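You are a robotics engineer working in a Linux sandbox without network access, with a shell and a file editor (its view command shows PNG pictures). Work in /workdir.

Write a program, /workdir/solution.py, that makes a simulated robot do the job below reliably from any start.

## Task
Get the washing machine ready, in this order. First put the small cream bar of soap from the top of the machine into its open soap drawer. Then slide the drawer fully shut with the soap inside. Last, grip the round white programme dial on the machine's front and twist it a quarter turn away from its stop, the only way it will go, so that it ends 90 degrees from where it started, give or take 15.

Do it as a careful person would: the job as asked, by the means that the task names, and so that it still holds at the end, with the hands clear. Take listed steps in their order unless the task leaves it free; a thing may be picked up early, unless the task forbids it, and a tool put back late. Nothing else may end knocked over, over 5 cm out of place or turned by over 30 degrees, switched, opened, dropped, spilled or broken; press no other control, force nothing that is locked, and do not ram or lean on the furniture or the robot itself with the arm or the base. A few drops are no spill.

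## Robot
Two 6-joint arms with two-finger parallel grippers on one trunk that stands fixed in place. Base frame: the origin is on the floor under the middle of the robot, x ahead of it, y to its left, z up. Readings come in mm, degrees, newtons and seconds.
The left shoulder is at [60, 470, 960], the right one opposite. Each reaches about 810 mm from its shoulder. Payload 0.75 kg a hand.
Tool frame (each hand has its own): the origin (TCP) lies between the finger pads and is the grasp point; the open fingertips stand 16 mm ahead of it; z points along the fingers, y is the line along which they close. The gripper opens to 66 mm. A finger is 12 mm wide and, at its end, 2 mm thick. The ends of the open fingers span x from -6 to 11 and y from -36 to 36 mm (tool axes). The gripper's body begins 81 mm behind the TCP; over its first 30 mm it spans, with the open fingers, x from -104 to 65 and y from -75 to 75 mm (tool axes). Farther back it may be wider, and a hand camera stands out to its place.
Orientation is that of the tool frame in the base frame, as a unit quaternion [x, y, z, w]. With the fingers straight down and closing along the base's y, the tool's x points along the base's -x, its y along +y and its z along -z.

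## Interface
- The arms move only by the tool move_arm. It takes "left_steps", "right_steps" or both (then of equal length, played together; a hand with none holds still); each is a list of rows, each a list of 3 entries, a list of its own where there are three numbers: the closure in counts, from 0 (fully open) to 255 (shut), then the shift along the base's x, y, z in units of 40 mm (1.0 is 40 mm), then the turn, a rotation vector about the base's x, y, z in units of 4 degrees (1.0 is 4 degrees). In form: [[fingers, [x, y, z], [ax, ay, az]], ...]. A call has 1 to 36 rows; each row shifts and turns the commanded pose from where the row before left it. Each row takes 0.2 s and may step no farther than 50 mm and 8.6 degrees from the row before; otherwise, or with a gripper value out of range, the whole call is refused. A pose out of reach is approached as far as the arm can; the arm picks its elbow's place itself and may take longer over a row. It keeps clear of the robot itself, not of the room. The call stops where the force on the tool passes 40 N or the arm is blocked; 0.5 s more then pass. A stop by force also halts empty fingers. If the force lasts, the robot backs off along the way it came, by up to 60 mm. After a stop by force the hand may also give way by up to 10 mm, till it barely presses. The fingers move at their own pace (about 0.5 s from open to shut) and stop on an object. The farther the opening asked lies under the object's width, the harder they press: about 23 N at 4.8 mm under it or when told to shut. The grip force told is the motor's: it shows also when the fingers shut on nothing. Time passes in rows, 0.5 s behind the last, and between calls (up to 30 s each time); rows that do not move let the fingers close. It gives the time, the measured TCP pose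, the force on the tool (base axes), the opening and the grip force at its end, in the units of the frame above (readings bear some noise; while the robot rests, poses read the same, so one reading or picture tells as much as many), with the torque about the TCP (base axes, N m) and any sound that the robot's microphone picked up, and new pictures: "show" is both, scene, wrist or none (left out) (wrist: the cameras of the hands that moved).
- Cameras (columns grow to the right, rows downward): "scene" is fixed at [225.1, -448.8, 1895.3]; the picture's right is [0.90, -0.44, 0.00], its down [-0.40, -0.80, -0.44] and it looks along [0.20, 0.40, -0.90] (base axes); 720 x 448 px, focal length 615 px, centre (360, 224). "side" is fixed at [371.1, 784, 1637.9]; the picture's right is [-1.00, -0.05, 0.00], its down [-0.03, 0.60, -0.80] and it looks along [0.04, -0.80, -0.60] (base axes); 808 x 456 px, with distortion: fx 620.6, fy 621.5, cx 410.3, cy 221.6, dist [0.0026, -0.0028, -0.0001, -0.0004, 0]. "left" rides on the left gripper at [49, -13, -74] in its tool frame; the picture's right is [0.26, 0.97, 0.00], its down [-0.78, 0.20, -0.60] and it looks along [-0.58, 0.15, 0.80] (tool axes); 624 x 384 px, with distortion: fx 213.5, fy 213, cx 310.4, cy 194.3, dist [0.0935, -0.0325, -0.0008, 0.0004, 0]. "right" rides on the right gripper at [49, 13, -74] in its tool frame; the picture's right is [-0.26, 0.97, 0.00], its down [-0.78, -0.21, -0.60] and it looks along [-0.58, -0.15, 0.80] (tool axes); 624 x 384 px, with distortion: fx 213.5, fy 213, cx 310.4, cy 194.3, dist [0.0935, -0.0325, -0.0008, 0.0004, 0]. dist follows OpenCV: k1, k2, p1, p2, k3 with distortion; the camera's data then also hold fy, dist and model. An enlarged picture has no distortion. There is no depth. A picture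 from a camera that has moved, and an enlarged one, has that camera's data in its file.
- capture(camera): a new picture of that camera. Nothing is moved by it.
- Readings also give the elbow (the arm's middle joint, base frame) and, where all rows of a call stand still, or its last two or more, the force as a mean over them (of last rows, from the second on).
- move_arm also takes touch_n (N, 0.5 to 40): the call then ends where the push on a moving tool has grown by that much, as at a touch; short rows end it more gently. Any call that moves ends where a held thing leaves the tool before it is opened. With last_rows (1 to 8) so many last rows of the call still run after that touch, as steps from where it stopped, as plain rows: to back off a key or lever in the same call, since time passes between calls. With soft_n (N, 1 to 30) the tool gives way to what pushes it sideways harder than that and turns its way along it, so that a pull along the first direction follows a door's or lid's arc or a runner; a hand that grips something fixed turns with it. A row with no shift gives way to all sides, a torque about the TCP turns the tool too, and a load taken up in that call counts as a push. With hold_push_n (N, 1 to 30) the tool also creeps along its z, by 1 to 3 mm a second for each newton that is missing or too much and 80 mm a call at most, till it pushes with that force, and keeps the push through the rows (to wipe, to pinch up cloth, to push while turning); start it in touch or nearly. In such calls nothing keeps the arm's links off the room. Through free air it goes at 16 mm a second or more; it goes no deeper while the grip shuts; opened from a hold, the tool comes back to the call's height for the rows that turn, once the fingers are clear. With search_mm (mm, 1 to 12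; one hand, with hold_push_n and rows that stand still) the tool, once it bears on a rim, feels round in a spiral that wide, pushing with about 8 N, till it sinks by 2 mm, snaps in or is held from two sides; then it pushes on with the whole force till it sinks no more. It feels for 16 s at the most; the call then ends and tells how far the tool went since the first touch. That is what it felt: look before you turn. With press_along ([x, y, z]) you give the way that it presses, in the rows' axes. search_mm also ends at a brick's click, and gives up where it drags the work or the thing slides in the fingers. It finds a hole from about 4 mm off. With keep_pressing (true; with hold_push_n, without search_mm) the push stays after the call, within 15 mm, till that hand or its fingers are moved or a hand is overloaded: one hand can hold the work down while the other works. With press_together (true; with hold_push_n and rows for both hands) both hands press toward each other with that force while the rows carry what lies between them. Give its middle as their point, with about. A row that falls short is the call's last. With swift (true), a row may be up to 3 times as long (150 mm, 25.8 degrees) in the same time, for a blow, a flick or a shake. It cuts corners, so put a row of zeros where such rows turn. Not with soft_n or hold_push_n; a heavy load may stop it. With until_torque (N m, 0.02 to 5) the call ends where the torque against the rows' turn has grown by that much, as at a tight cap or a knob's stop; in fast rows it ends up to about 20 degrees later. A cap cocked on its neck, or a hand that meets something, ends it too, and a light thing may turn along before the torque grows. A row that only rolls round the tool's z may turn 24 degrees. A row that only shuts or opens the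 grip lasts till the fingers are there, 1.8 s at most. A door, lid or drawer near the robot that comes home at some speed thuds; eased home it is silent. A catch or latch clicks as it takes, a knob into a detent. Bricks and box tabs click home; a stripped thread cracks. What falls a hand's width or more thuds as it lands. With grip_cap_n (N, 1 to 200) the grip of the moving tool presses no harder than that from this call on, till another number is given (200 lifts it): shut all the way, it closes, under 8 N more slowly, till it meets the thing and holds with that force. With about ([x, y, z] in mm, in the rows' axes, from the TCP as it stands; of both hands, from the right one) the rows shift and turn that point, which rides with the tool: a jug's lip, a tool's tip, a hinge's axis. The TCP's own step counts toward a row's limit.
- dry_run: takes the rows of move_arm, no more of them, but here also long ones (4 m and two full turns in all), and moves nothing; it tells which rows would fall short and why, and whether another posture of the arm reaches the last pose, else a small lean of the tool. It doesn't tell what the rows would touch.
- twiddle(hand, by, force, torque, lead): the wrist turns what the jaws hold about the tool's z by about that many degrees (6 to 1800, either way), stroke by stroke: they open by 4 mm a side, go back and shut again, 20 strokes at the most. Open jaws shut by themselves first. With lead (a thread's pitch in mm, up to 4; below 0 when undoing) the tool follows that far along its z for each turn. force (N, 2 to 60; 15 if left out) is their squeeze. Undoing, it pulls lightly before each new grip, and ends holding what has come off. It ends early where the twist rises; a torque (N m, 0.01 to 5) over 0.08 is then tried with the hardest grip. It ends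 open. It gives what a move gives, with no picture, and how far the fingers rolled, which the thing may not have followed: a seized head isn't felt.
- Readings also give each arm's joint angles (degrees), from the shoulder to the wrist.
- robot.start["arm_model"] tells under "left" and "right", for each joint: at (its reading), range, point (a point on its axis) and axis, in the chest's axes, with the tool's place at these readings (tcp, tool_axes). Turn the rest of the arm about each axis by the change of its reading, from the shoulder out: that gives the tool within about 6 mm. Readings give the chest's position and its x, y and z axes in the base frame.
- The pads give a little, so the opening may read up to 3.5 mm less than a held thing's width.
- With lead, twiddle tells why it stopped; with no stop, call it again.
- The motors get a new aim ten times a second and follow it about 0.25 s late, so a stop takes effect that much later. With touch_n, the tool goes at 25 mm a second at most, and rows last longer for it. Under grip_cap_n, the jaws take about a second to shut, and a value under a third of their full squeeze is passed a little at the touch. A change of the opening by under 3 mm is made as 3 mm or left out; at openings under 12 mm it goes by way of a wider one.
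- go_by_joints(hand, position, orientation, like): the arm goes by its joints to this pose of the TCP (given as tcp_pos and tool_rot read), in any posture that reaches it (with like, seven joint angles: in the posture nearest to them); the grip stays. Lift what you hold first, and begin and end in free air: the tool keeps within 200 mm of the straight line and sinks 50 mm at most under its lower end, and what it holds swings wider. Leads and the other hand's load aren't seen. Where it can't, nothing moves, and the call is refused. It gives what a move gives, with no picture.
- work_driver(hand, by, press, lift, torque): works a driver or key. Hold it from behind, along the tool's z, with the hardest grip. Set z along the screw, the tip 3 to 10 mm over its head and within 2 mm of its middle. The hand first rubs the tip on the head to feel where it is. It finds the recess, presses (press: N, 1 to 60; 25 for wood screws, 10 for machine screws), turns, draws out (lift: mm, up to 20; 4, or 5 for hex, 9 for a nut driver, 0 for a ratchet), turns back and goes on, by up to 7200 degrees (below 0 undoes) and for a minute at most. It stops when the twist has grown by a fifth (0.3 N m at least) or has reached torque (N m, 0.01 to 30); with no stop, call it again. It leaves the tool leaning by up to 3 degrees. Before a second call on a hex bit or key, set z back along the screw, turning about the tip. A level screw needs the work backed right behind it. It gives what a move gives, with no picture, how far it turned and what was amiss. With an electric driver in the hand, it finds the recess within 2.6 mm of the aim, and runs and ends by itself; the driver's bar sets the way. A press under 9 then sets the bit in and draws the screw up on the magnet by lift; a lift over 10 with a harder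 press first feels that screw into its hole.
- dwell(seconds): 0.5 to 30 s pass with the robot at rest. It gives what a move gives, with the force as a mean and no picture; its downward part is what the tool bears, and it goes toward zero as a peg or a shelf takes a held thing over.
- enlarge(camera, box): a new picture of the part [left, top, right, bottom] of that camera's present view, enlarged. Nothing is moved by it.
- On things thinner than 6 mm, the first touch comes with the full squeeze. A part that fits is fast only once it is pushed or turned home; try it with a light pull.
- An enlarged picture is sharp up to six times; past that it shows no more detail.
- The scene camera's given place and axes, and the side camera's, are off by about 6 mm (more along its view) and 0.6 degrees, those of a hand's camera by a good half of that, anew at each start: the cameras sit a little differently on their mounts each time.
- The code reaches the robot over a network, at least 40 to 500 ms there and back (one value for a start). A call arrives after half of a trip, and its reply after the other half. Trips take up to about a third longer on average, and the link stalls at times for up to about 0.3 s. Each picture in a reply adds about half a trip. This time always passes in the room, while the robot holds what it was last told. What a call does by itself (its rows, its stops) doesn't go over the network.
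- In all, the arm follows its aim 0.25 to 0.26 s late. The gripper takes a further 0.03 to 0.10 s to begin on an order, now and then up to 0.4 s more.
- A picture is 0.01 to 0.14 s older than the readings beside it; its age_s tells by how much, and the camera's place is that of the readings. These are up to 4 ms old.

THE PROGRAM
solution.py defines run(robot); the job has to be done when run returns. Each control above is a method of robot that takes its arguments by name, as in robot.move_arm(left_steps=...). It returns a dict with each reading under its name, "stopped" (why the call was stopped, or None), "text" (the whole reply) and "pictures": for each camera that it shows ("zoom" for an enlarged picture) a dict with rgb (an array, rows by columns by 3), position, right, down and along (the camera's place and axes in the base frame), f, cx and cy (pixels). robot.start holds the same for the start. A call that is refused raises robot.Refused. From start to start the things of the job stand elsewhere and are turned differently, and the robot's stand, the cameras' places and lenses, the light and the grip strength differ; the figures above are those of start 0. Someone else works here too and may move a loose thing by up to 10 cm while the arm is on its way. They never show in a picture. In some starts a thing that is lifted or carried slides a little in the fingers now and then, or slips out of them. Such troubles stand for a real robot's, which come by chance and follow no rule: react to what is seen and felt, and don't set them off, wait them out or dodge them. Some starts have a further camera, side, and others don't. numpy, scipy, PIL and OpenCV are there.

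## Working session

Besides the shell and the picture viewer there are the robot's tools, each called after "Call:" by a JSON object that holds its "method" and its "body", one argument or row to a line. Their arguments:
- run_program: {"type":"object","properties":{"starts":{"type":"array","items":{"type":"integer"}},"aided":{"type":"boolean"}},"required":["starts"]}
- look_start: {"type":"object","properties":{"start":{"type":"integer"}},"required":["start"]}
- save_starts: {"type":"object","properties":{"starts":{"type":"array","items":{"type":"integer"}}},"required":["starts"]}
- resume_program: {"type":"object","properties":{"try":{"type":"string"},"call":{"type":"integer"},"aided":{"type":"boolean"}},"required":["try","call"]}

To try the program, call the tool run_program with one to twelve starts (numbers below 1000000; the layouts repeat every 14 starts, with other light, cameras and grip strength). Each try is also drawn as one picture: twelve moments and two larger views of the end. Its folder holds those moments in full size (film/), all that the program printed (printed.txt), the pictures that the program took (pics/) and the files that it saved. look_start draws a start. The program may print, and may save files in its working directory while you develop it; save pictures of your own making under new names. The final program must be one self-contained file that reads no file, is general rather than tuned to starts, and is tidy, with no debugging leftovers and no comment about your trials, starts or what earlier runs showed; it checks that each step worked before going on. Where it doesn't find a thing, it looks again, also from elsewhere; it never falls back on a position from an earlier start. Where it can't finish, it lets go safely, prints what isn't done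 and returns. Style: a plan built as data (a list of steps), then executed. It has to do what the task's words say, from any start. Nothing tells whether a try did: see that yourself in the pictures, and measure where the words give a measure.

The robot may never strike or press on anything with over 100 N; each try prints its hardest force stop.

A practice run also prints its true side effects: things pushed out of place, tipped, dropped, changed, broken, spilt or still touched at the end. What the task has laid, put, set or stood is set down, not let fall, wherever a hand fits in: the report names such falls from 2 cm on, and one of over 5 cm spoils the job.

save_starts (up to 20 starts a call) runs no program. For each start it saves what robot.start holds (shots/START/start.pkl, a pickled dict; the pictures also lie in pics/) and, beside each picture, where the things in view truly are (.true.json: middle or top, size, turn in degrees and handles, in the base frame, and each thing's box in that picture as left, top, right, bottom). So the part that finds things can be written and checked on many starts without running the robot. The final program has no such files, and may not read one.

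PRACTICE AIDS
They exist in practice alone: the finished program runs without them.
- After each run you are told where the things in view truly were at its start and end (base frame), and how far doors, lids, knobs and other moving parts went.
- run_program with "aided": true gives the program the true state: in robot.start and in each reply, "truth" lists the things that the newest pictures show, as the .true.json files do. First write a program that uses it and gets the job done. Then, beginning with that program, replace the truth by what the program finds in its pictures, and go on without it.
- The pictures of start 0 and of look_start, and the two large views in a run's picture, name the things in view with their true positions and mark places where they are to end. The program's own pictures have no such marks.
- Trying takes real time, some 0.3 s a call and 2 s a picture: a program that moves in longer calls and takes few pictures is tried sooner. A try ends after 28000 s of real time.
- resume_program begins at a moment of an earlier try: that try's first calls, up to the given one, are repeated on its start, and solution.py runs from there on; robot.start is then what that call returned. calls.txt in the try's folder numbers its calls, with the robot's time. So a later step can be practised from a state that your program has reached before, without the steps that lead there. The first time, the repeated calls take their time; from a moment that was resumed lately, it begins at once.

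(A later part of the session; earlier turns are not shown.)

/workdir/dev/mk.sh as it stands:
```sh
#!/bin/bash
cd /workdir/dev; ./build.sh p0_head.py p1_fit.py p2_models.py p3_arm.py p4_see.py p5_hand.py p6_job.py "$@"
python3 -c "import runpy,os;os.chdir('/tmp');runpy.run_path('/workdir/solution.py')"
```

Call:
{"method": "run_program", "body": {
  "starts": [107,1003,4015,159,119,2014],
  "aided": true
}}

```text
start 107: the program ran to its end; ended at 163 s after 80 calls; force stops 0; side effects: none; picture: runs/049_start107/film.png
truly, at the start (base frame, mm): guest soap middle [643.0, -168.0, 860.0], turned 143.0 degrees; washing machine soap drawer middle [437.0, 16.0, 770.0], slid to 170.0 (shut 0.0, open 200.0); washing machine program dial middle [516.0, -165.0, 776.0], turned to 0.0 degrees (shut 0.0, open 315.0); washing machine power button middle [524.0, -320.0, 760.0], slid to -0.0 (shut 0.0, open 2.0); washing machine start button middle [524.0, -425.0, 760.0], slid to -0.0 (shut 0.0, open 2.0); washing powder cup middle [685.0, -59.0, 905.0], turned -90.0 degrees
truly, at the end (base frame, mm): guest soap middle [617.0, 58.0, 751.0], turned -3.0 degrees; washing machine soap drawer middle [607.0, 16.0, 770.0], slid to -0.0 (shut 0.0, open 200.0); washing machine program dial middle [516.0, -165.0, 776.0], turned to 90.3 degrees (shut 0.0, open 315.0); washing machine power button middle [524.0, -320.0, 760.0], slid to -0.0 (shut 0.0, open 2.0); washing powder cup middle [685.0, -59.0, 905.0], turned -90.0 degrees; washing machine start button middle [524.0, -425.0, 760.0], slid to -0.0 (shut 0.0, open 2.0)
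truly, parts that move: washing machine soap drawer slides from 0 (shut) to 200 (open) mm: 170 at the start, -0 to 170 on the way, -0 at the end; washing machine program dial turns from 0 (shut) to 315 (open) degrees: 0 at the start, 0 to 91.3 on the way, 90.3 at the end; washing machine power button slides from 0 (shut) to 2 (open) mm: -0 at the start, -0 to -0 on the way, -0 at the end; washing machine start button slides from 0 (shut) to 2 (open) mm: -0 at the start, -0 to -0 on the way, -0 at the end; washing machine door turns from 0 (shut) to 130 (open) degrees: 0 at the start, 0 to 0 on the way, 0 at the end
The soap is in the drawer, the drawer is shut and the dial is turned.

start 1003: the program ran to its end; ended at 171 s after 82 calls; force stops 0; side effects: none; picture: runs/049_start1003/film.png
truly, at the start (base frame, mm): guest soap middle [643.0, -168.0, 860.0], turned 143.0 degrees; washing machine soap drawer middle [437.0, 15.0, 770.0], slid to 170.0 (shut 0.0, open 200.0); washing machine program dial middle [516.0, -165.0, 776.0], turned to 0.0 degrees (shut 0.0, open 315.0); washing machine power button middle [524.0, -320.0, 760.0], slid to -0.0 (shut 0.0, open 2.0); washing powder cup middle [685.0, -59.0, 905.0], turned -90.0 degrees
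truly, at the end (base frame, mm): guest soap middle [618.0, 61.0, 751.0], turned 2.0 degrees; washing machine soap drawer middle [607.0, 15.0, 770.0], slid to -0.0 (shut 0.0, open 200.0); washing machine program dial middle [516.0, -165.0, 776.0], turned to 90.6 degrees (shut 0.0, open 315.0); washing machine power button middle [524.0, -320.0, 760.0], slid to -0.0 (shut 0.0, open 2.0); washing powder cup middle [685.0, -59.0, 905.0], turned -90.0 degrees; washing machine start button middle [524.0, -425.0, 760.0], slid to -0.0 (shut 0.0, open 2.0)
truly, parts that move: washing machine soap drawer slides from 0 (shut) to 200 (open) mm: 170 at the start, -0 to 170 on the way, -0 at the end; washing machine program dial turns from 0 (shut) to 315 (open) degrees: 0 at the start, 0 to 90.6 on the way, 90.6 at the end; washing machine power button slides from 0 (shut) to 2 (open) mm: -0 at the start, -0 to -0 on the way, -0 at the end; washing machine start button slides from 0 (shut) to 2 (open) mm: -0 at the start, -0 to -0 on the way, -0 at the end; washing machine door turns from 0 (shut) to 130 (open) degrees: 0 at the start, 0 to 0 on the way, 0 at the end
The soap is in the drawer, the drawer is shut and the dial is turned.

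start 4015: the program ran to its end; ended at 261 s after 140 calls; force stops 0; side effects: none; picture: runs/049_start4015/film.png
truly, at the start (base frame, mm): guest soap middle [609.0, -338.0, 860.0], turned 165.0 degrees; washing machine soap drawer middle [387.0, -34.0, 770.0], slid to 170.0 (shut 0.0, open 200.0); washing machine program dial middle [466.0, -215.0, 776.0], turned to 0.0 degrees (shut 0.0, open 315.0); washing powder cup middle [635.0, -122.0, 905.0], turned -90.0 degrees
truly, at the end (base frame, mm): guest soap middle [568.0, 7.0, 751.0], turned -2.0 degrees; washing machine soap drawer middle [557.0, -34.0, 770.0], slid to -0.0 (shut 0.0, open 200.0); washing machine program dial middle [466.0, -215.0, 776.0], turned to 89.6 degrees (shut 0.0, open 315.0); washing machine power button middle [474.0, -370.0, 760.0], slid to -0.0 (shut 0.0, open 2.0); washing powder cup middle [635.0, -122.0, 905.0], turned -90.0 degrees; washing machine start button middle [474.0, -475.0, 760.0], slid to -0.0 (shut 0.0, open 2.0)
truly, parts that move: washing machine soap drawer slides from 0 (shut) to 200 (open) mm: 170 at the start, -0 to 171.9 on the way, -0 at the end; washing machine program dial turns from 0 (shut) to 315 (open) degrees: 0 at the start, 0 to 92.5 on the way, 89.6 at the end; washing machine power button slides from 0 (shut) to 2 (open) mm: -0 at the start, -0 to -0 on the way, -0 at the end; washing machine start button slides from 0 (shut) to 2 (open) mm: -0 at the start, -0 to -0 on the way, -0 at the end; washing machine door turns from 0 (shut) to 130 (open) degrees: 0 at the start, 0 to 0 on the way, 0 at the end
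put the soap into the drawer: the soap slipped out of the fingers
put the soap into the drawer: the soap slipped out of the fingers
The soap is in the drawer, the drawer is shut and the dial is turned.

start 159: the program ran to its end; ended at 160 s after 84 calls; force stops 0; side effects: none; picture: runs/049_start159/film.png
truly, at the start (base frame, mm): guest soap middle [644.0, -184.0, 860.0], turned -34.0 degrees; washing machine soap drawer middle [387.0, 15.0, 770.0], slid to 170.0 (shut 0.0, open 200.0); washing machine program dial middle [466.0, -165.0, 776.0], turned to 0.0 degrees (shut 0.0, open 315.0); washing powder cup middle [635.0, 72.0, 905.0], turned -90.0 degrees; washing machine power button middle [474.0, -320.0, 760.0], slid to -0.0 (shut 0.0, open 2.0); washing machine start button middle [474.0, -425.0, 760.0], slid to -0.0 (shut 0.0, open 2.0)
truly, at the end (base frame, mm): guest soap middle [567.0, 58.0, 751.0], turned -177.0 degrees; washing machine soap drawer middle [557.0, 15.0, 770.0], slid to -0.0 (shut 0.0, open 200.0); washing machine program dial middle [466.0, -165.0, 776.0], turned to 90.6 degrees (shut 0.0, open 315.0); washing machine power button middle [474.0, -320.0, 760.0], slid to -0.0 (shut 0.0, open 2.0); washing machine start button middle [474.0, -425.0, 760.0], slid to -0.0 (shut 0.0, open 2.0); washing powder cup middle [635.0, 72.0, 905.0], turned -90.0 degrees
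truly, parts that move: washing machine soap drawer slides from 0 (shut) to 200 (open) mm: 170 at the start, -0 to 172.1 on the way, -0 at the end; washing machine program dial turns from 0 (shut) to 315 (open) degrees: 0 at the start, 0 to 90.9 on the way, 90.6 at the end; washing machine power button slides from 0 (shut) to 2 (open) mm: -0 at the start, -0 to -0 on the way, -0 at the end; washing machine start button slides from 0 (shut) to 2 (open) mm: -0 at the start, -0 to -0 on the way, -0 at the end; washing machine drum turns from 0 (shut) to 120 (open) degrees: 0 at the start, 0 to 0 on the way, 0 at the end; washing machine door turns from 0 (shut) to 130 (open) degrees: 0 at the start, 0 to 0 on the way, 0 at the end
The soap is in the drawer, the drawer is shut and the dial is turned.

start 119: the program ran to its end; ended at 217 s after 105 calls; force stops 0; side effects: none; picture: runs/049_start119/film.png
truly, at the start (base frame, mm): guest soap middle [705.0, -247.0, 860.0], turned -81.0 degrees; washing machine soap drawer middle [437.0, 16.0, 770.0], slid to 170.0 (shut 0.0, open 200.0); washing machine program dial middle [516.0, -165.0, 776.0], turned to 0.0 degrees (shut 0.0, open 315.0); washing powder cup middle [685.0, 78.0, 905.0], turned -90.0 degrees
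truly, at the end (base frame, mm): guest soap middle [615.0, 58.0, 751.0], turned -180.0 degrees; washing machine soap drawer middle [607.0, 16.0, 770.0], slid to -0.0 (shut 0.0, open 200.0); washing machine program dial middle [516.0, -165.0, 776.0], turned to 89.5 degrees (shut 0.0, open 315.0); washing machine power button middle [524.0, -320.0, 760.0], slid to -0.0 (shut 0.0, open 2.0); washing machine start button middle [524.0, -425.0, 760.0], slid to -0.0 (shut 0.0, open 2.0); washing powder cup middle [685.0, 78.0, 905.0], turned -90.0 degrees
truly, parts that move: washing machine soap drawer slides from 0 (shut) to 200 (open) mm: 170 at the start, -0 to 172.4 on the way, -0 at the end; washing machine program dial turns from 0 (shut) to 315 (open) degrees: 0 at the start, 0 to 92.6 on the way, 89.5 at the end; washing machine power button slides from 0 (shut) to 2 (open) mm: -0 at the start, -0 to -0 on the way, -0 at the end; washing machine start button slides from 0 (shut) to 2 (open) mm: -0 at the start, -0 to -0 on the way, -0 at the end; washing machine door turns from 0 (shut) to 130 (open) degrees: 0 at the start, 0 to 0 on the way, 0 at the end
take the soap: the soap slipped out of the fingers
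The soap is in the drawer, the drawer is shut and the dial is turned.

start 2014: the program ran to its end; ended at 217 s after 121 calls; force stops 0; side effects: none; picture: runs/049_start2014/film.png
truly, at the start (base frame, mm): guest soap middle [619.0, -231.0, 860.0], turned 90.0 degrees; washing machine soap drawer middle [437.0, -34.0, 770.0], slid to 170.0 (shut 0.0, open 200.0); washing machine program dial middle [516.0, -215.0, 776.0], turned to 0.0 degrees (shut 0.0, open 315.0); washing machine power button middle [524.0, -370.0, 760.0], slid to -0.0 (shut 0.0, open 2.0); washing powder cup middle [685.0, -7.0, 905.0], turned -90.0 degrees; washing machine start button middle [524.0, -475.0, 760.0], slid to -0.0 (shut 0.0, open 2.0)
truly, at the end (base frame, mm): guest soap middle [619.0, 7.0, 751.0], turned -180.0 degrees; washing machine soap drawer middle [607.0, -34.0, 770.0], slid to -0.0 (shut 0.0, open 200.0); washing machine program dial middle [516.0, -215.0, 776.0], turned to 90.0 degrees (shut 0.0, open 315.0); washing machine power button middle [524.0, -370.0, 760.0], slid to -0.0 (shut 0.0, open 2.0); washing machine start button middle [524.0, -475.0, 760.0], slid to -0.0 (shut 0.0, open 2.0); washing powder cup middle [685.0, -7.0, 905.0], turned -90.0 degrees
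truly, parts that move: washing machine soap drawer slides from 0 (shut) to 200 (open) mm: 170 at the start, 0 to 170 on the way, -0 at the end; washing machine program dial turns from 0 (shut) to 315 (open) degrees: 0 at the start, 0 to 90 on the way, 90 at the end; washing machine power button slides from 0 (shut) to 2 (open) mm: -0 at the start, -0 to -0 on the way, -0 at the end; washing machine start button slides from 0 (shut) to 2 (open) mm: -0 at the start, -0 to -0 on the way, -0 at the end; washing machine door turns from 0 (shut) to 130 (open) degrees: 0 at the start, 0 to 0 on the way, 0 at the end
put the soap into the drawer: the soap slipped out of the fingers
The soap is in the drawer, the drawer is shut and the dial is turned.
```

```bash
cd /workdir/runs; for d in 049_*; do echo $d; sed -n '/== turn the dial/,$p' $d/dev.txt | grep -E "drive \[ ?-(1|2)[0-9]\.|dial " | sed -E 's/q \[[^]]*\]//' | cut -c1-130; done; grep -v inch 049_start4015/dev.txt | sed -n '1,/== shut the/p' | sed -E 's/q \[[^]]*\]//' | cut -c1-190
```

```text
049_start1003
== turn the dial a quarter turn
look 13 see_dial/turn_dial hand [-52.7   1.1 777.2] gap 65.8 mount [2.5 0.2 1.1]
  dial -0.515885369743529 true 0.0
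  drive [-20.2  -0.  776.3] err [ 0.6  0.4 -0.7] 0.6 deg  F [-7. -6.  7.] st 419 t 141.3  
  drive [-19.3   2.1 776.7] err [-2.6  0.4 -1.9] 1.0 deg  F [10.  6.  2.] st 404 t 147.2  
  drive [-21.9   1.9 775.8] err [-2.7  1.6 -2.3] 1.1 deg  F [6. 3. 4.] st 399 t 150.2  ['heard: click']
  drive [-24.6   2.6 774. ] err [-1.8  1.1 -1.5] 1.5 deg  F [-1. -5.  8.] st 406 t 153.0  ['heard: click']
look 14 see_dial/turn_dial hand [-49.6   0.4 777.5] gap 66.0 mount [2.5 0.2 1.1]
  dial 92.0785219477957 true 90.6
PRINT The soap is in the drawer, the drawer is shut and the dial is turned.
049_start107
== turn the dial a quarter turn
look 13 see_dial/turn_dial hand [-54.4   1.6 775.2] gap 65.9 mount [ 0.5  2.6 -2.7]
  dial -0.53452260251197 true 0.0
  drive [-20.2  -0.  776.3] err [0.1 0.8 0.1] 0.1 deg  F [-8. -8.  9.] st 424 t 136.2  
  drive [-19.3  -0.6 774.3] err [-2.2  0.6  0.1] 0.3 deg  F [-1.  3.  6.] st 408 t 142.1  
  drive [-21.5   1.  774.3] err [-2.6  0.4 -0.8] 0.5 deg  F [-6. -3.  8.] st 401 t 144.9  ['heard: click']
  drive [-24.1   2.1 773.8] err [-1.7 -0.2 -0.7] 0.9 deg  F [-14. -10.  15.] st 407 t 147.4  ['heard: click']
look 14 see_dial/turn_dial hand [-51.2  -0.6 775.9] gap 65.9 mount [ 0.5  2.6 -2.7]
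  dial 92.53669788632635 true 90.3
PRINT The soap is in the drawer, the drawer is shut and the dial is turned.
049_start119
== turn the dial a quarter turn
look 19 see_dial/turn_dial hand [-50.9  -3.4 775.6] gap 65.9 mount [-1.4  4.  -7.9]
  dial -0.6752912030318043 true 0.0
  drive [-20.2  -0.  776.3] err [-0.3  0.2 -1.6] 0.1 deg  F [-9. -7.  8.] st 421 t 189.0  
  drive [-20.1  -0.6 773. ] err [-0.5 -0.1  1.6] 1.3 deg  F [10.  9.  4.] st 405 t 195.2  
  drive [-20.6   1.  774.8] err [-1.1 -0.7  0.9] 2.9 deg  F [9. 4. 6.] st 398 t 198.3  ['heard: click']
  drive [-21.7   1.5 776.4] err [-1.2 -1.3 -0.5] 3.2 deg  F [ 2. -2.  4.] st 404 t 201.1  ['heard: click']
look 20 see_dial/turn_dial hand [-52.6   2.5 774.2] gap 65.9 mount [-1.4  4.  -7.9]
  dial 91.59752119324907 true 89.5
PRINT The soap is in the drawer, the drawer is shut and the dial is turned.
049_start159
== turn the dial a quarter turn
look 13 see_dial/turn_dial hand [-51.8   5.9 776.6] gap 66.0 mount [-2.4 -2.9  3.4]
  dial -0.24031374417566553 true 0.0
  drive [-20.2  -0.  776.3] err [-0.8  0.9 -2.3] 0.3 deg  F [-8. -9. 10.] st 383 t 134.1  
  drive [-20.7   2.2 774.5] err [ 1.5 -1.3  0.7] 1.0 deg  F [15. 15.  1.] st 365 t 139.9  
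  drive [-19.2   1.4 776.5] err [ 1.4 -0.6  0.3] 0.9 deg  F [14. 11. -0.] st 358 t 142.8  ['heard: click']
  drive [-17.8   0.6 778.1] err [ 1.  -0.2  0.1] 0.8 deg  F [-1. -5.  8.] st 365 t 145.5  ['heard: click']
look 14 see_dial/turn_dial hand [-49.6   1.3 776. ] gap 65.5 mount [-2.4 -2.9  3.4]
  dial 92.22409397452526 true 90.6
PRINT The soap is in the drawer, the drawer is shut and the dial is turned.
049_start2014
== turn the dial a quarter turn
look 21 see_dial/turn_dial hand [-53.1   1.7 776.6] gap 66.1 mount [-0.2 -1.6  2.2]
  dial -0.5881808032636684 true 0.0
  drive [-20.2  -0.  776.3] err [-0.7 -0.5 -2.3] 0.2 deg  F [-8. -7.  9.] st 383 t 190.6  
  drive [-20.6   0.8 773.9] err [-1.6  0.1 -0.3] 1.3 deg  F [0. 0. 6.] st 370 t 196.0  
  drive [-22.2   1.8 774.3] err [-1.2  0.6 -0. ] 1.8 deg  F [-9. -7. 11.] st 368 t 198.8  ['heard: click']
  drive [-23.4   2.9 775.3] err [-0.5  0.2 -0.3] 2.9 deg  F [-6. -6. 12.] st 377 t 201.6  ['heard: click']
look 22 see_dial/turn_dial hand [-47.8  -2.  776. ] gap 66.1 mount [-0.2 -1.6  2.2]
  dial 91.63003063603134 true 89.5
PRINT The soap is in the drawer, the drawer is shut and the dial is turned.
049_start4015
== turn the dial a quarter turn
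look 25 see_dial/turn_dial hand [-56.6   2.6 775.4] gap 66.1 mount [ 0.1 -0.2  4.3]
  dial -0.8399200306174919 true 0.0
  drive [-20.2  -0.  776.3] err [ 0.1  0.3 -0.8] 0.2 deg  F [-7. -7.  9.] st 347 t 234.7  
  drive [-19.7  -0.2 774.6] err [ 1.8 -1.8  1.7] 0.8 deg  F [11.  8.  1.] st 330 t 240.8  
  drive [-17.9  -1.2 776.4] err [ 1.8 -2.   0.5] 0.9 deg  F [12.  5.  2.] st 324 t 243.5  ['heard: click']
  drive [-16.1  -2.7 777.3] err [ 0.5 -0.8 -1. ] 1.7 deg  F [ 4. -1.  6.] st 331 t 246.2  ['heard: click']
look 26 see_dial/turn_dial hand [-54.8   2.2 778.8] gap 66.1 mount [ 0.1 -0.2  4.3]
  dial 91.82921549702013 true 89.6
PRINT The soap is in the drawer, the drawer is shut and the dial is turned.
== find the washing machine
  find_slide 170.0
  obstacles [[161.0, 93.0, 39.0], [433.0, -182.0, 52.0]]
== see what stands on it
  drive [ -60.   40. 1020.] err [ 3.6 -1.7  3. ] 0.4 deg  F [-13. -10.  -5.] st 490 t 13.3  
look 0 look_round/attempt hand [ -56.4   38.3 1023. ] gap 66.1 mount [ 0.1 -0.1  4.3]
  locate True [ 6.1  5.1 -1.4 -2.6 -1.9 -2.4] sup 0.92 n 259 [(159, 0.92)]
  obstacles [[163.0, 94.0, 39.0], [368.0, -186.0, 52.0]]
== take the soap
  drive [ -60.  -30. 1020.] err [-1.5 -0.6  7.4] 1.5 deg  F [14. 10.  5.] st 452 t 17.1  
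look 1 find_soap/take_soap hand [ -61.5  -30.6 1027.4] gap 66.1 mount [ 0.1 -0.2  4.4]
  locate True [ 6.4  4.1 -0.1 -2.8 -1.6 -2.2] sup 0.87 n 260 [(149, 0.87)]
  spot None lastfit 0.26 n 81 true (array([ 133., -123.,  860.]), 75.0, 0)
  spot (array([ 132.7, -124.4]), np.float64(75.2), array([0., 0., 0.])) lastfit 0.96 n 90 true (array([ 133., -123.,  860.]), 75.0, 0)
  touch take pitch 36 skew 0 d 567 rel 61 st 523 room 119
  drive [ 113.6 -196.7  972.4] err [ -3.6   4.6 -11.6] 2.5 deg  F [-15.   2.  -1.] st 535 t 27.0  
look 2 see_soap_again/close_in hand [ 110.  -192.1  960.8] gap 66.1 mount [ 0.1 -0.2  4.3]
  spot (array([ 153.6, -115.6]), np.float64(73.9), array([-0.1, -0.2,  1.9])) lastfit 0.67 n 75 true (array([ 133., -123.,  860.]), 75.0, 0)
  touch take pitch 36 skew 0 d 590 rel 60 st 536 room 102
  drive [ 141.3 -158.1  910.3] err [ 4.1 -1.9  0.3] 0.7 deg  F [-7.  0.  3.] st 535 t 30.6  
  drive [ 141.3 -158.1  910.3] err [-2.5  0.4  0.9] 0.6 deg  F [25. -1. -2.] st 535 t 31.8  
look 3 see_soap_again/close_in hand [ 138.8 -157.7  911.2] gap 66.1 mount [ 0.1 -0.2  4.3]
  spot (array([ 144.9, -124.1]), np.float64(73.9), array([-7.6, -0.3,  0.7])) lastfit 0.96 n 68 true (array([ 133., -123.,  860.]), 75.0, 0)
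  drive [ 140.5 -139.5  871.5] err [-1.1 -1.1 -1.8] 0.4 deg  F [5. 0. 5.] st 526 t 34.8  
look 4 see_soap_again/close_in hand [ 139.4 -140.6  869.7] gap 66.1 mount [ 0.1 -0.2  4.3]
  spot (array([ 144. , -124.4]), np.float64(74.2), array([-0.5, -0.1,  0.1])) lastfit 0.79 n 57 true (array([ 133., -123.,  860.]), 75.0, 0)
  grip [-8.3  0.  16.9] ang 54.1 gap 47.1 33.0
  drive [ 136.7 -151.8  900. ] err [-0.3 -0.1 -0.1] 0.5 deg  F [-1.  1. -8.] st 527 t 39.5  
== put the soap into the drawer
    reply {'stopped in row 10 (right hand)': 'the held thing left the tool; the commanded pose is now the measured one'}
  drive [ 60.  -5. 912.] err [ 40.  -64.4 -15. ] 18.5 deg  F [-0.  1. -1.] st 440 t 42.5 stopped in row 10 (right hand): the held thing left the tool; the commanded pose is now th 
  drive [ 60.  -5. 912.] err [ 1.  -0.  -0.3] 0.7 deg  F [16.  7. -2.] st 440 t 44.7  
PRINT put the soap into the drawer: the soap slipped out of the fingers
== FAILED put the soap into the drawer
== back off
  drive [ 41.2 -13.2 980.7] err [-0.4  1.8  0.3] 0.3 deg  F [ -0.  -1. -10.] st 446 t 48.8  
== take the soap
  drive [-84.7 215.  900. ] err [-3.1  0.1 -6.8] 2.8 deg  F [-10. -14.   1.] st 481 t 55.1  
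look 5 soap_in_drawer/take_soap hand [-87.8 215.1 893.2] gap 66.1 mount [ 0.1 -0.2  4.3]
  locate True [ 1.3  6.3 -4.3 -1.5 -0.7 -0.6] sup 0.85 n 160 [(86, 0.85)]
  find_slide 170.0
  drawer True 170.0 true 170.0 (array([112., -79., 860.]), 48.0, 0)
  tray False
  drive [-84.7 165.  900. ] err [ 2.3 -1.4  7.6] 0.9 deg  F [14. 14. -2.] st 453 t 58.5  
look 6 soap_in_drawer/take_soap hand [-82.4 163.6 907.6] gap 66.1 mount [ 0.1 -0.2  4.3]
  locate True [ 1.1  6.9 -5.1 -1.8 -0.3 -0.4] sup 0.82 n 182 [(94, 0.82)]
  find_slide 170.0
  drawer True 170.0 true 170.0 (array([112., -79., 860.]), 48.0, 0)
  tray False
  drive [ -60.  -30. 1020.] err [-2.3 11.5  1.3] 4.0 deg  F [ 9.  6. -2.] st 454 t 64.8  
look 7 find_soap/take_soap hand [ -62.3  -18.5 1021.3] gap 66.1 mount [ 0.1 -0.2  4.3]
  locate True [ 6.5  4.5 -0.4 -2.7 -1.6 -2.2] sup 0.89 n 255 [(151, 0.89)]
  spot (array([114.4, -80.1]), np.float64(48.5), array([ 0.9, -0. , -0.2])) lastfit 0.94 n 60 true (array([112., -79., 860.]), 48.0, 0)
  touch take pitch 36 skew 0 d 562 rel 30 st 456 room 83
  drive [  64.8 -136.1  972.4] err [-2.7 -2.9 -4.2] 1.6 deg  F [ 1. -0.  5.] st 442 t 71.4  
look 8 see_soap_again/close_in hand [  62.1 -139.   968.2] gap 66.1 mount [ 0.1 -0.2  4.3]
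  spot (array([125.3, -82.7]), np.float64(47.0), array([-7.4,  0.5,  1.3])) lastfit 0.89 n 73 true (array([112., -79., 860.]), 48.0, 0)
  touch take pitch 36 skew 0 d 572 rel 29 st 461 room 85
  drive [  95.1 -115.   910.3] err [-2.3  1.8 -1.2] 0.4 deg  F [-15.  -2.   1.] st 448 t 74.6  
look 9 see_soap_again/close_in hand [  92.8 -113.3  909.2] gap 66.1 mount [ 0.1 -0.2  4.3]
  spot (array([123.1, -84. ]), np.float64(46.8), array([1.3, 0.1, 0.2])) lastfit 0.93 n 68 true (array([112., -79., 860.]), 48.0, 0)
  drive [112.1 -95.6 871.5] err [ 0.5 -3.2 -0.2] 0.3 deg  F [-16.  -3.   2.] st 458 t 77.3  
  drive [112.1 -95.6 871.5] err [ 1.3 -0.9 -0.2] 0.5 deg  F [ 3. -2. -6.] st 458 t 78.5  
look 10 see_soap_again/close_in hand [113.4 -96.5 871.3] gap 66.1 mount [ 0.1 -0.2  4.3]
  spot (array([121.1, -84.2]), np.float64(47.5), array([ 0.6, -0.1,  0. ])) lastfit 0.80 n 57 true (array([112., -79., 860.]), 48.0, 0)
  grip [-3.7  0.  18.4] ang 54.3 gap 47.1 32.9
  drive [ 105.9 -104.8  904.1] err [-2.   1.2 -2.4] 0.9 deg  F [16.  3. -4.] st 456 t 83.3  
== put the soap into the drawer
    reply {'stopped in row 1 (right hand)': 'the held thing left the tool; the commanded pose is now the measured one'}
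  drive [ 60.  -5. 912.] err [ 42.1 -97.7 -10.5] 21.2 deg  F [-0.  1.  0.] st 444 t 84.3 stopped in row 1 (right hand): the held thing left the tool; the commanded pose is now the 
  drive [ 60.  -5. 912.] err [ 1.4 -1.3 -4.1] 0.9 deg  F [16.  7. -2.] st 444 t 87.3  
PRINT put the soap into the drawer: the soap slipped out of the fingers
== FAILED put the soap into the drawer
== back off
  drive [ 41.6 -15.5 977.5] err [1.1 2.2 3.1] 0.2 deg  F [-2. -0. -9.] st 450 t 91.4  
== take the soap
  drive [-84.7 215.  900. ] err [-0.4 -1.  -0.5] 2.2 deg  F [ -9. -10.   0.] st 486 t 97.8  
look 11 soap_in_drawer/take_soap hand [-85.1 214.  899.5] gap 66.1 mount [ 0.1 -0.2  4.3]
  locate True [ 2.1  6.2 -4.8 -1.8 -0.6 -0.8] sup 0.83 n 164 [(86, 0.83)]
  find_slide 169.0
  drawer True 169.0 true 170.0 (array([ 98., -95., 860.]), 50.0, 0)
  tray False
  drive [-83.7 165.  900. ] err [ 0.8 -4.5  0.3] 0.9 deg  F [13. 13. -2.] st 453 t 100.9  
look 12 soap_in_drawer/take_soap hand [-82.9 160.5 900.3] gap 66.1 mount [ 0.1 -0.2  4.3]
  locate True [ 0.8  6.4 -5.1 -1.7 -0.3 -0.4] sup 0.86 n 172 [(96, 0.86)]
  find_slide 169.0
  drawer True 169.0 true 170.0 (array([ 98., -95., 860.]), 50.0, 0)
  tray False
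  drive [ -60.  -30. 1020.] err [-2.4  9.7  2.4] 3.7 deg  F [ 5.  4. -4.] st 454 t 106.9  
look 13 find_soap/take_soap hand [ -62.4  -20.3 1022.4] gap 66.1 mount [ 0.1 -0.2  4.3]
  locate True [ 6.7  4.6  0.1 -2.7 -1.6 -2.2] sup 0.85 n 255 [(141, 0.85)]
  spot (array([ 99.2, -95.3]), np.float64(50.2), array([ 0., -0., -0.])) lastfit 0.93 n 63 true (array([ 98., -95., 860.]), 50.0, 0)
  touch take pitch 36 skew 0 d 543 rel 32 st 441 room 101
  drive [  51.3 -152.7  972.4] err [-0.4 -3.  -4.8] 1.8 deg  F [3. 1. 7.] st 431 t 113.0  
look 14 see_soap_again/close_in hand [  50.9 -155.7  967.6] gap 66.1 mount [ 0.1 -0.2  4.3]
  spot (array([114.1, -98.7]), np.float64(48.0), array([ 0.6, -1.2,  3.6])) lastfit 0.82 n 74 true (array([ 98., -95., 860.]), 50.0, 0)
  touch take pitch 36 skew 0 d 556 rel 31 st 441 room 102
  drive [  84.5 -131.5  910.3] err [-2.6  0.9 -1.8] 0.4 deg  F [-14.  -2.   2.] st 428 t 116.0  
look 15 see_soap_again/close_in hand [  81.8 -130.6  908.6] gap 66.1 mount [ 0.1 -0.2  4.3]
  spot (array([114.9, -99.6]), np.float64(48.3), array([-0.7, -0.2,  0.3])) lastfit 0.82 n 67 true (array([ 98., -95., 860.]), 50.0, 0)
  drive [ 104.3 -111.5  871.5] err [-0.4 -0.7  3. ] 0.5 deg  F [-14.  -4.   5.] st 441 t 118.7  
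  drive [ 104.3 -111.5  871.5] err [1.  0.  2.9] 0.7 deg  F [-18.  -3.   8.] st 441 t 119.9  
  drive [ 104.3 -111.5  871.5] err [1.4 0.1 2.5] 0.7 deg  F [ 9. -1. 11.] st 441 t 121.2  
look 16 see_soap_again/close_in hand [ 105.7 -111.4  874. ] gap 65.7 mount [ 0.1 -0.2  4.3]
  spot (array([115. , -99.4]), np.float64(48.8), array([-2.4, -0.2,  0. ])) lastfit 0.77 n 59 true (array([ 98., -95., 860.]), 50.0, 0)
  grip [-6.6  0.  19.3] ang 53.7 gap 47.1 33.1
  drive [  98.4 -123.   902.7] err [ -4.   -0.7 -11.8] 2.2 deg  F [17.  3. -7.] st 437 t 126.1  
  drive [  98.4 -123.   902.7] err [2.3 0.9 3.4] 0.4 deg  F [ 4. -0. -7.] st 437 t 127.5  
== put the soap into the drawer
  drive [ 60.  -5. 912.] err [-2.3 -0.6 -2. ] 0.9 deg  F [17.  7. -3.] st 433 t 130.9  
  drive [ 60.  10. 945.] err [ 1.9  1.2 -1.8] 2.4 deg  F [-14.  -5.  -2.] st 469 t 137.2  
look 17 see_hold/g hand [ 61.9  11.2 943.2] gap 47.1 mount [ 0.1 -0.2  4.3]
  hold [-2.3 -0.4 16. ] sup 0.90 ang 47.7 soap est [ 64.3  16.8 928. ] true (array([ 58.,  20., 926.]), 62.0, 75)
  drive [-83.7 205.  915. ] err [-2.2 -5.7 -1. ] 1.1 deg  F [-10. -12.   0.] st 465 t 141.8  
look 18 see_hold/g hand [-85.9 199.3 914. ] gap 47.1 mount [ 0.1 -0.2  4.3]
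  hold [-2.3 -0.4 16. ] sup 0.57 ang 47.7 soap est [-83.6 206.4 899.8] true (array([-90., 212., 900.]), -89.0, 77)
  locate True [-0.6  7.8 -5.2 -1.7 -0.7 -0.2] sup 0.82 n 149 [(76, 0.82)]
  drive [-83.7 215.3 891.3] err [-0.5  0.4 -0.9] 0.5 deg  F [-13. -14.  -1.] st 480 t 145.8  
look 19 see_hold/g hand [-84.2 215.7 890.5] gap 47.1 mount [ 0.1 -0.2  4.3]
  hold [-2.3 -0.4 16. ] sup 0.58 ang 47.7 soap est [-81.7 222.9 875.5] true (array([-81., 224., 878.]), -90.0, 75)
  locate True [-0.6  7.4 -5.4 -2.  -0.9 -0.3] sup 0.74 n 130 [(58, 0.74)]
  drive [-83.7 215.3 833.8] err [1.1 0.9 0.9] 0.5 deg  F [ -8. -11.   3.] st 485 t 150.7  
look 20 see_hold/g hand [-82.6 216.2 834.7] gap 47.1 mount [ 0.1 -0.2  4.3]
  hold [-1.2  0.9 13.8] sup 0.95 ang 46.9 soap est [-79.5 221.7 822.5] true (array([-79., 224., 823.]), -90.0, 70)
  locate True [ 0.3  7.4 -4.2 -1.6 -1.  -0.2] sup 0.76 n 110 [(50, 0.76)]
  drive [-83.7 215.3 796.1] err [-1.3 -0.8  3.5] 0.4 deg  F [2. 0. 7.] st 486 t 156.1  
  drive [-83.7 215.3 900. ] err [-1.8  2.  -4.4] 0.7 deg  F [ -2.  -1. -10.] st 490 t 161.0  
  drive [-83.7 215.  900. ] err [-0.2  0.6  0.4] 0.4 deg  F [13. 15. -2.] st 490 t 163.5  
look 21 soap_in_drawer/stow_soap hand [-83.9 215.6 900.4] gap 66.1 mount [ 0.1 -0.2  4.3]
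  locate True [ 0.9  6.6 -4.6 -1.6 -0.8 -0.7] sup 0.84 n 166 [(89, 0.84)]
  find_slide 171.0
  drawer True 171.0 true 171.9 (array([-80., 222., 751.]), 88.0, 0)
  tray True
== shut the drawer
```

```bash
cd /workdir/dev; ./mk.sh; cp ../solution.py final_050.py; awk 'length>120' ../solution.py; grep -nE "open\(|pickle|truth|note\(" ../solution.py; wc -l ../solution.py
```

```text
1403 ../solution.py
```

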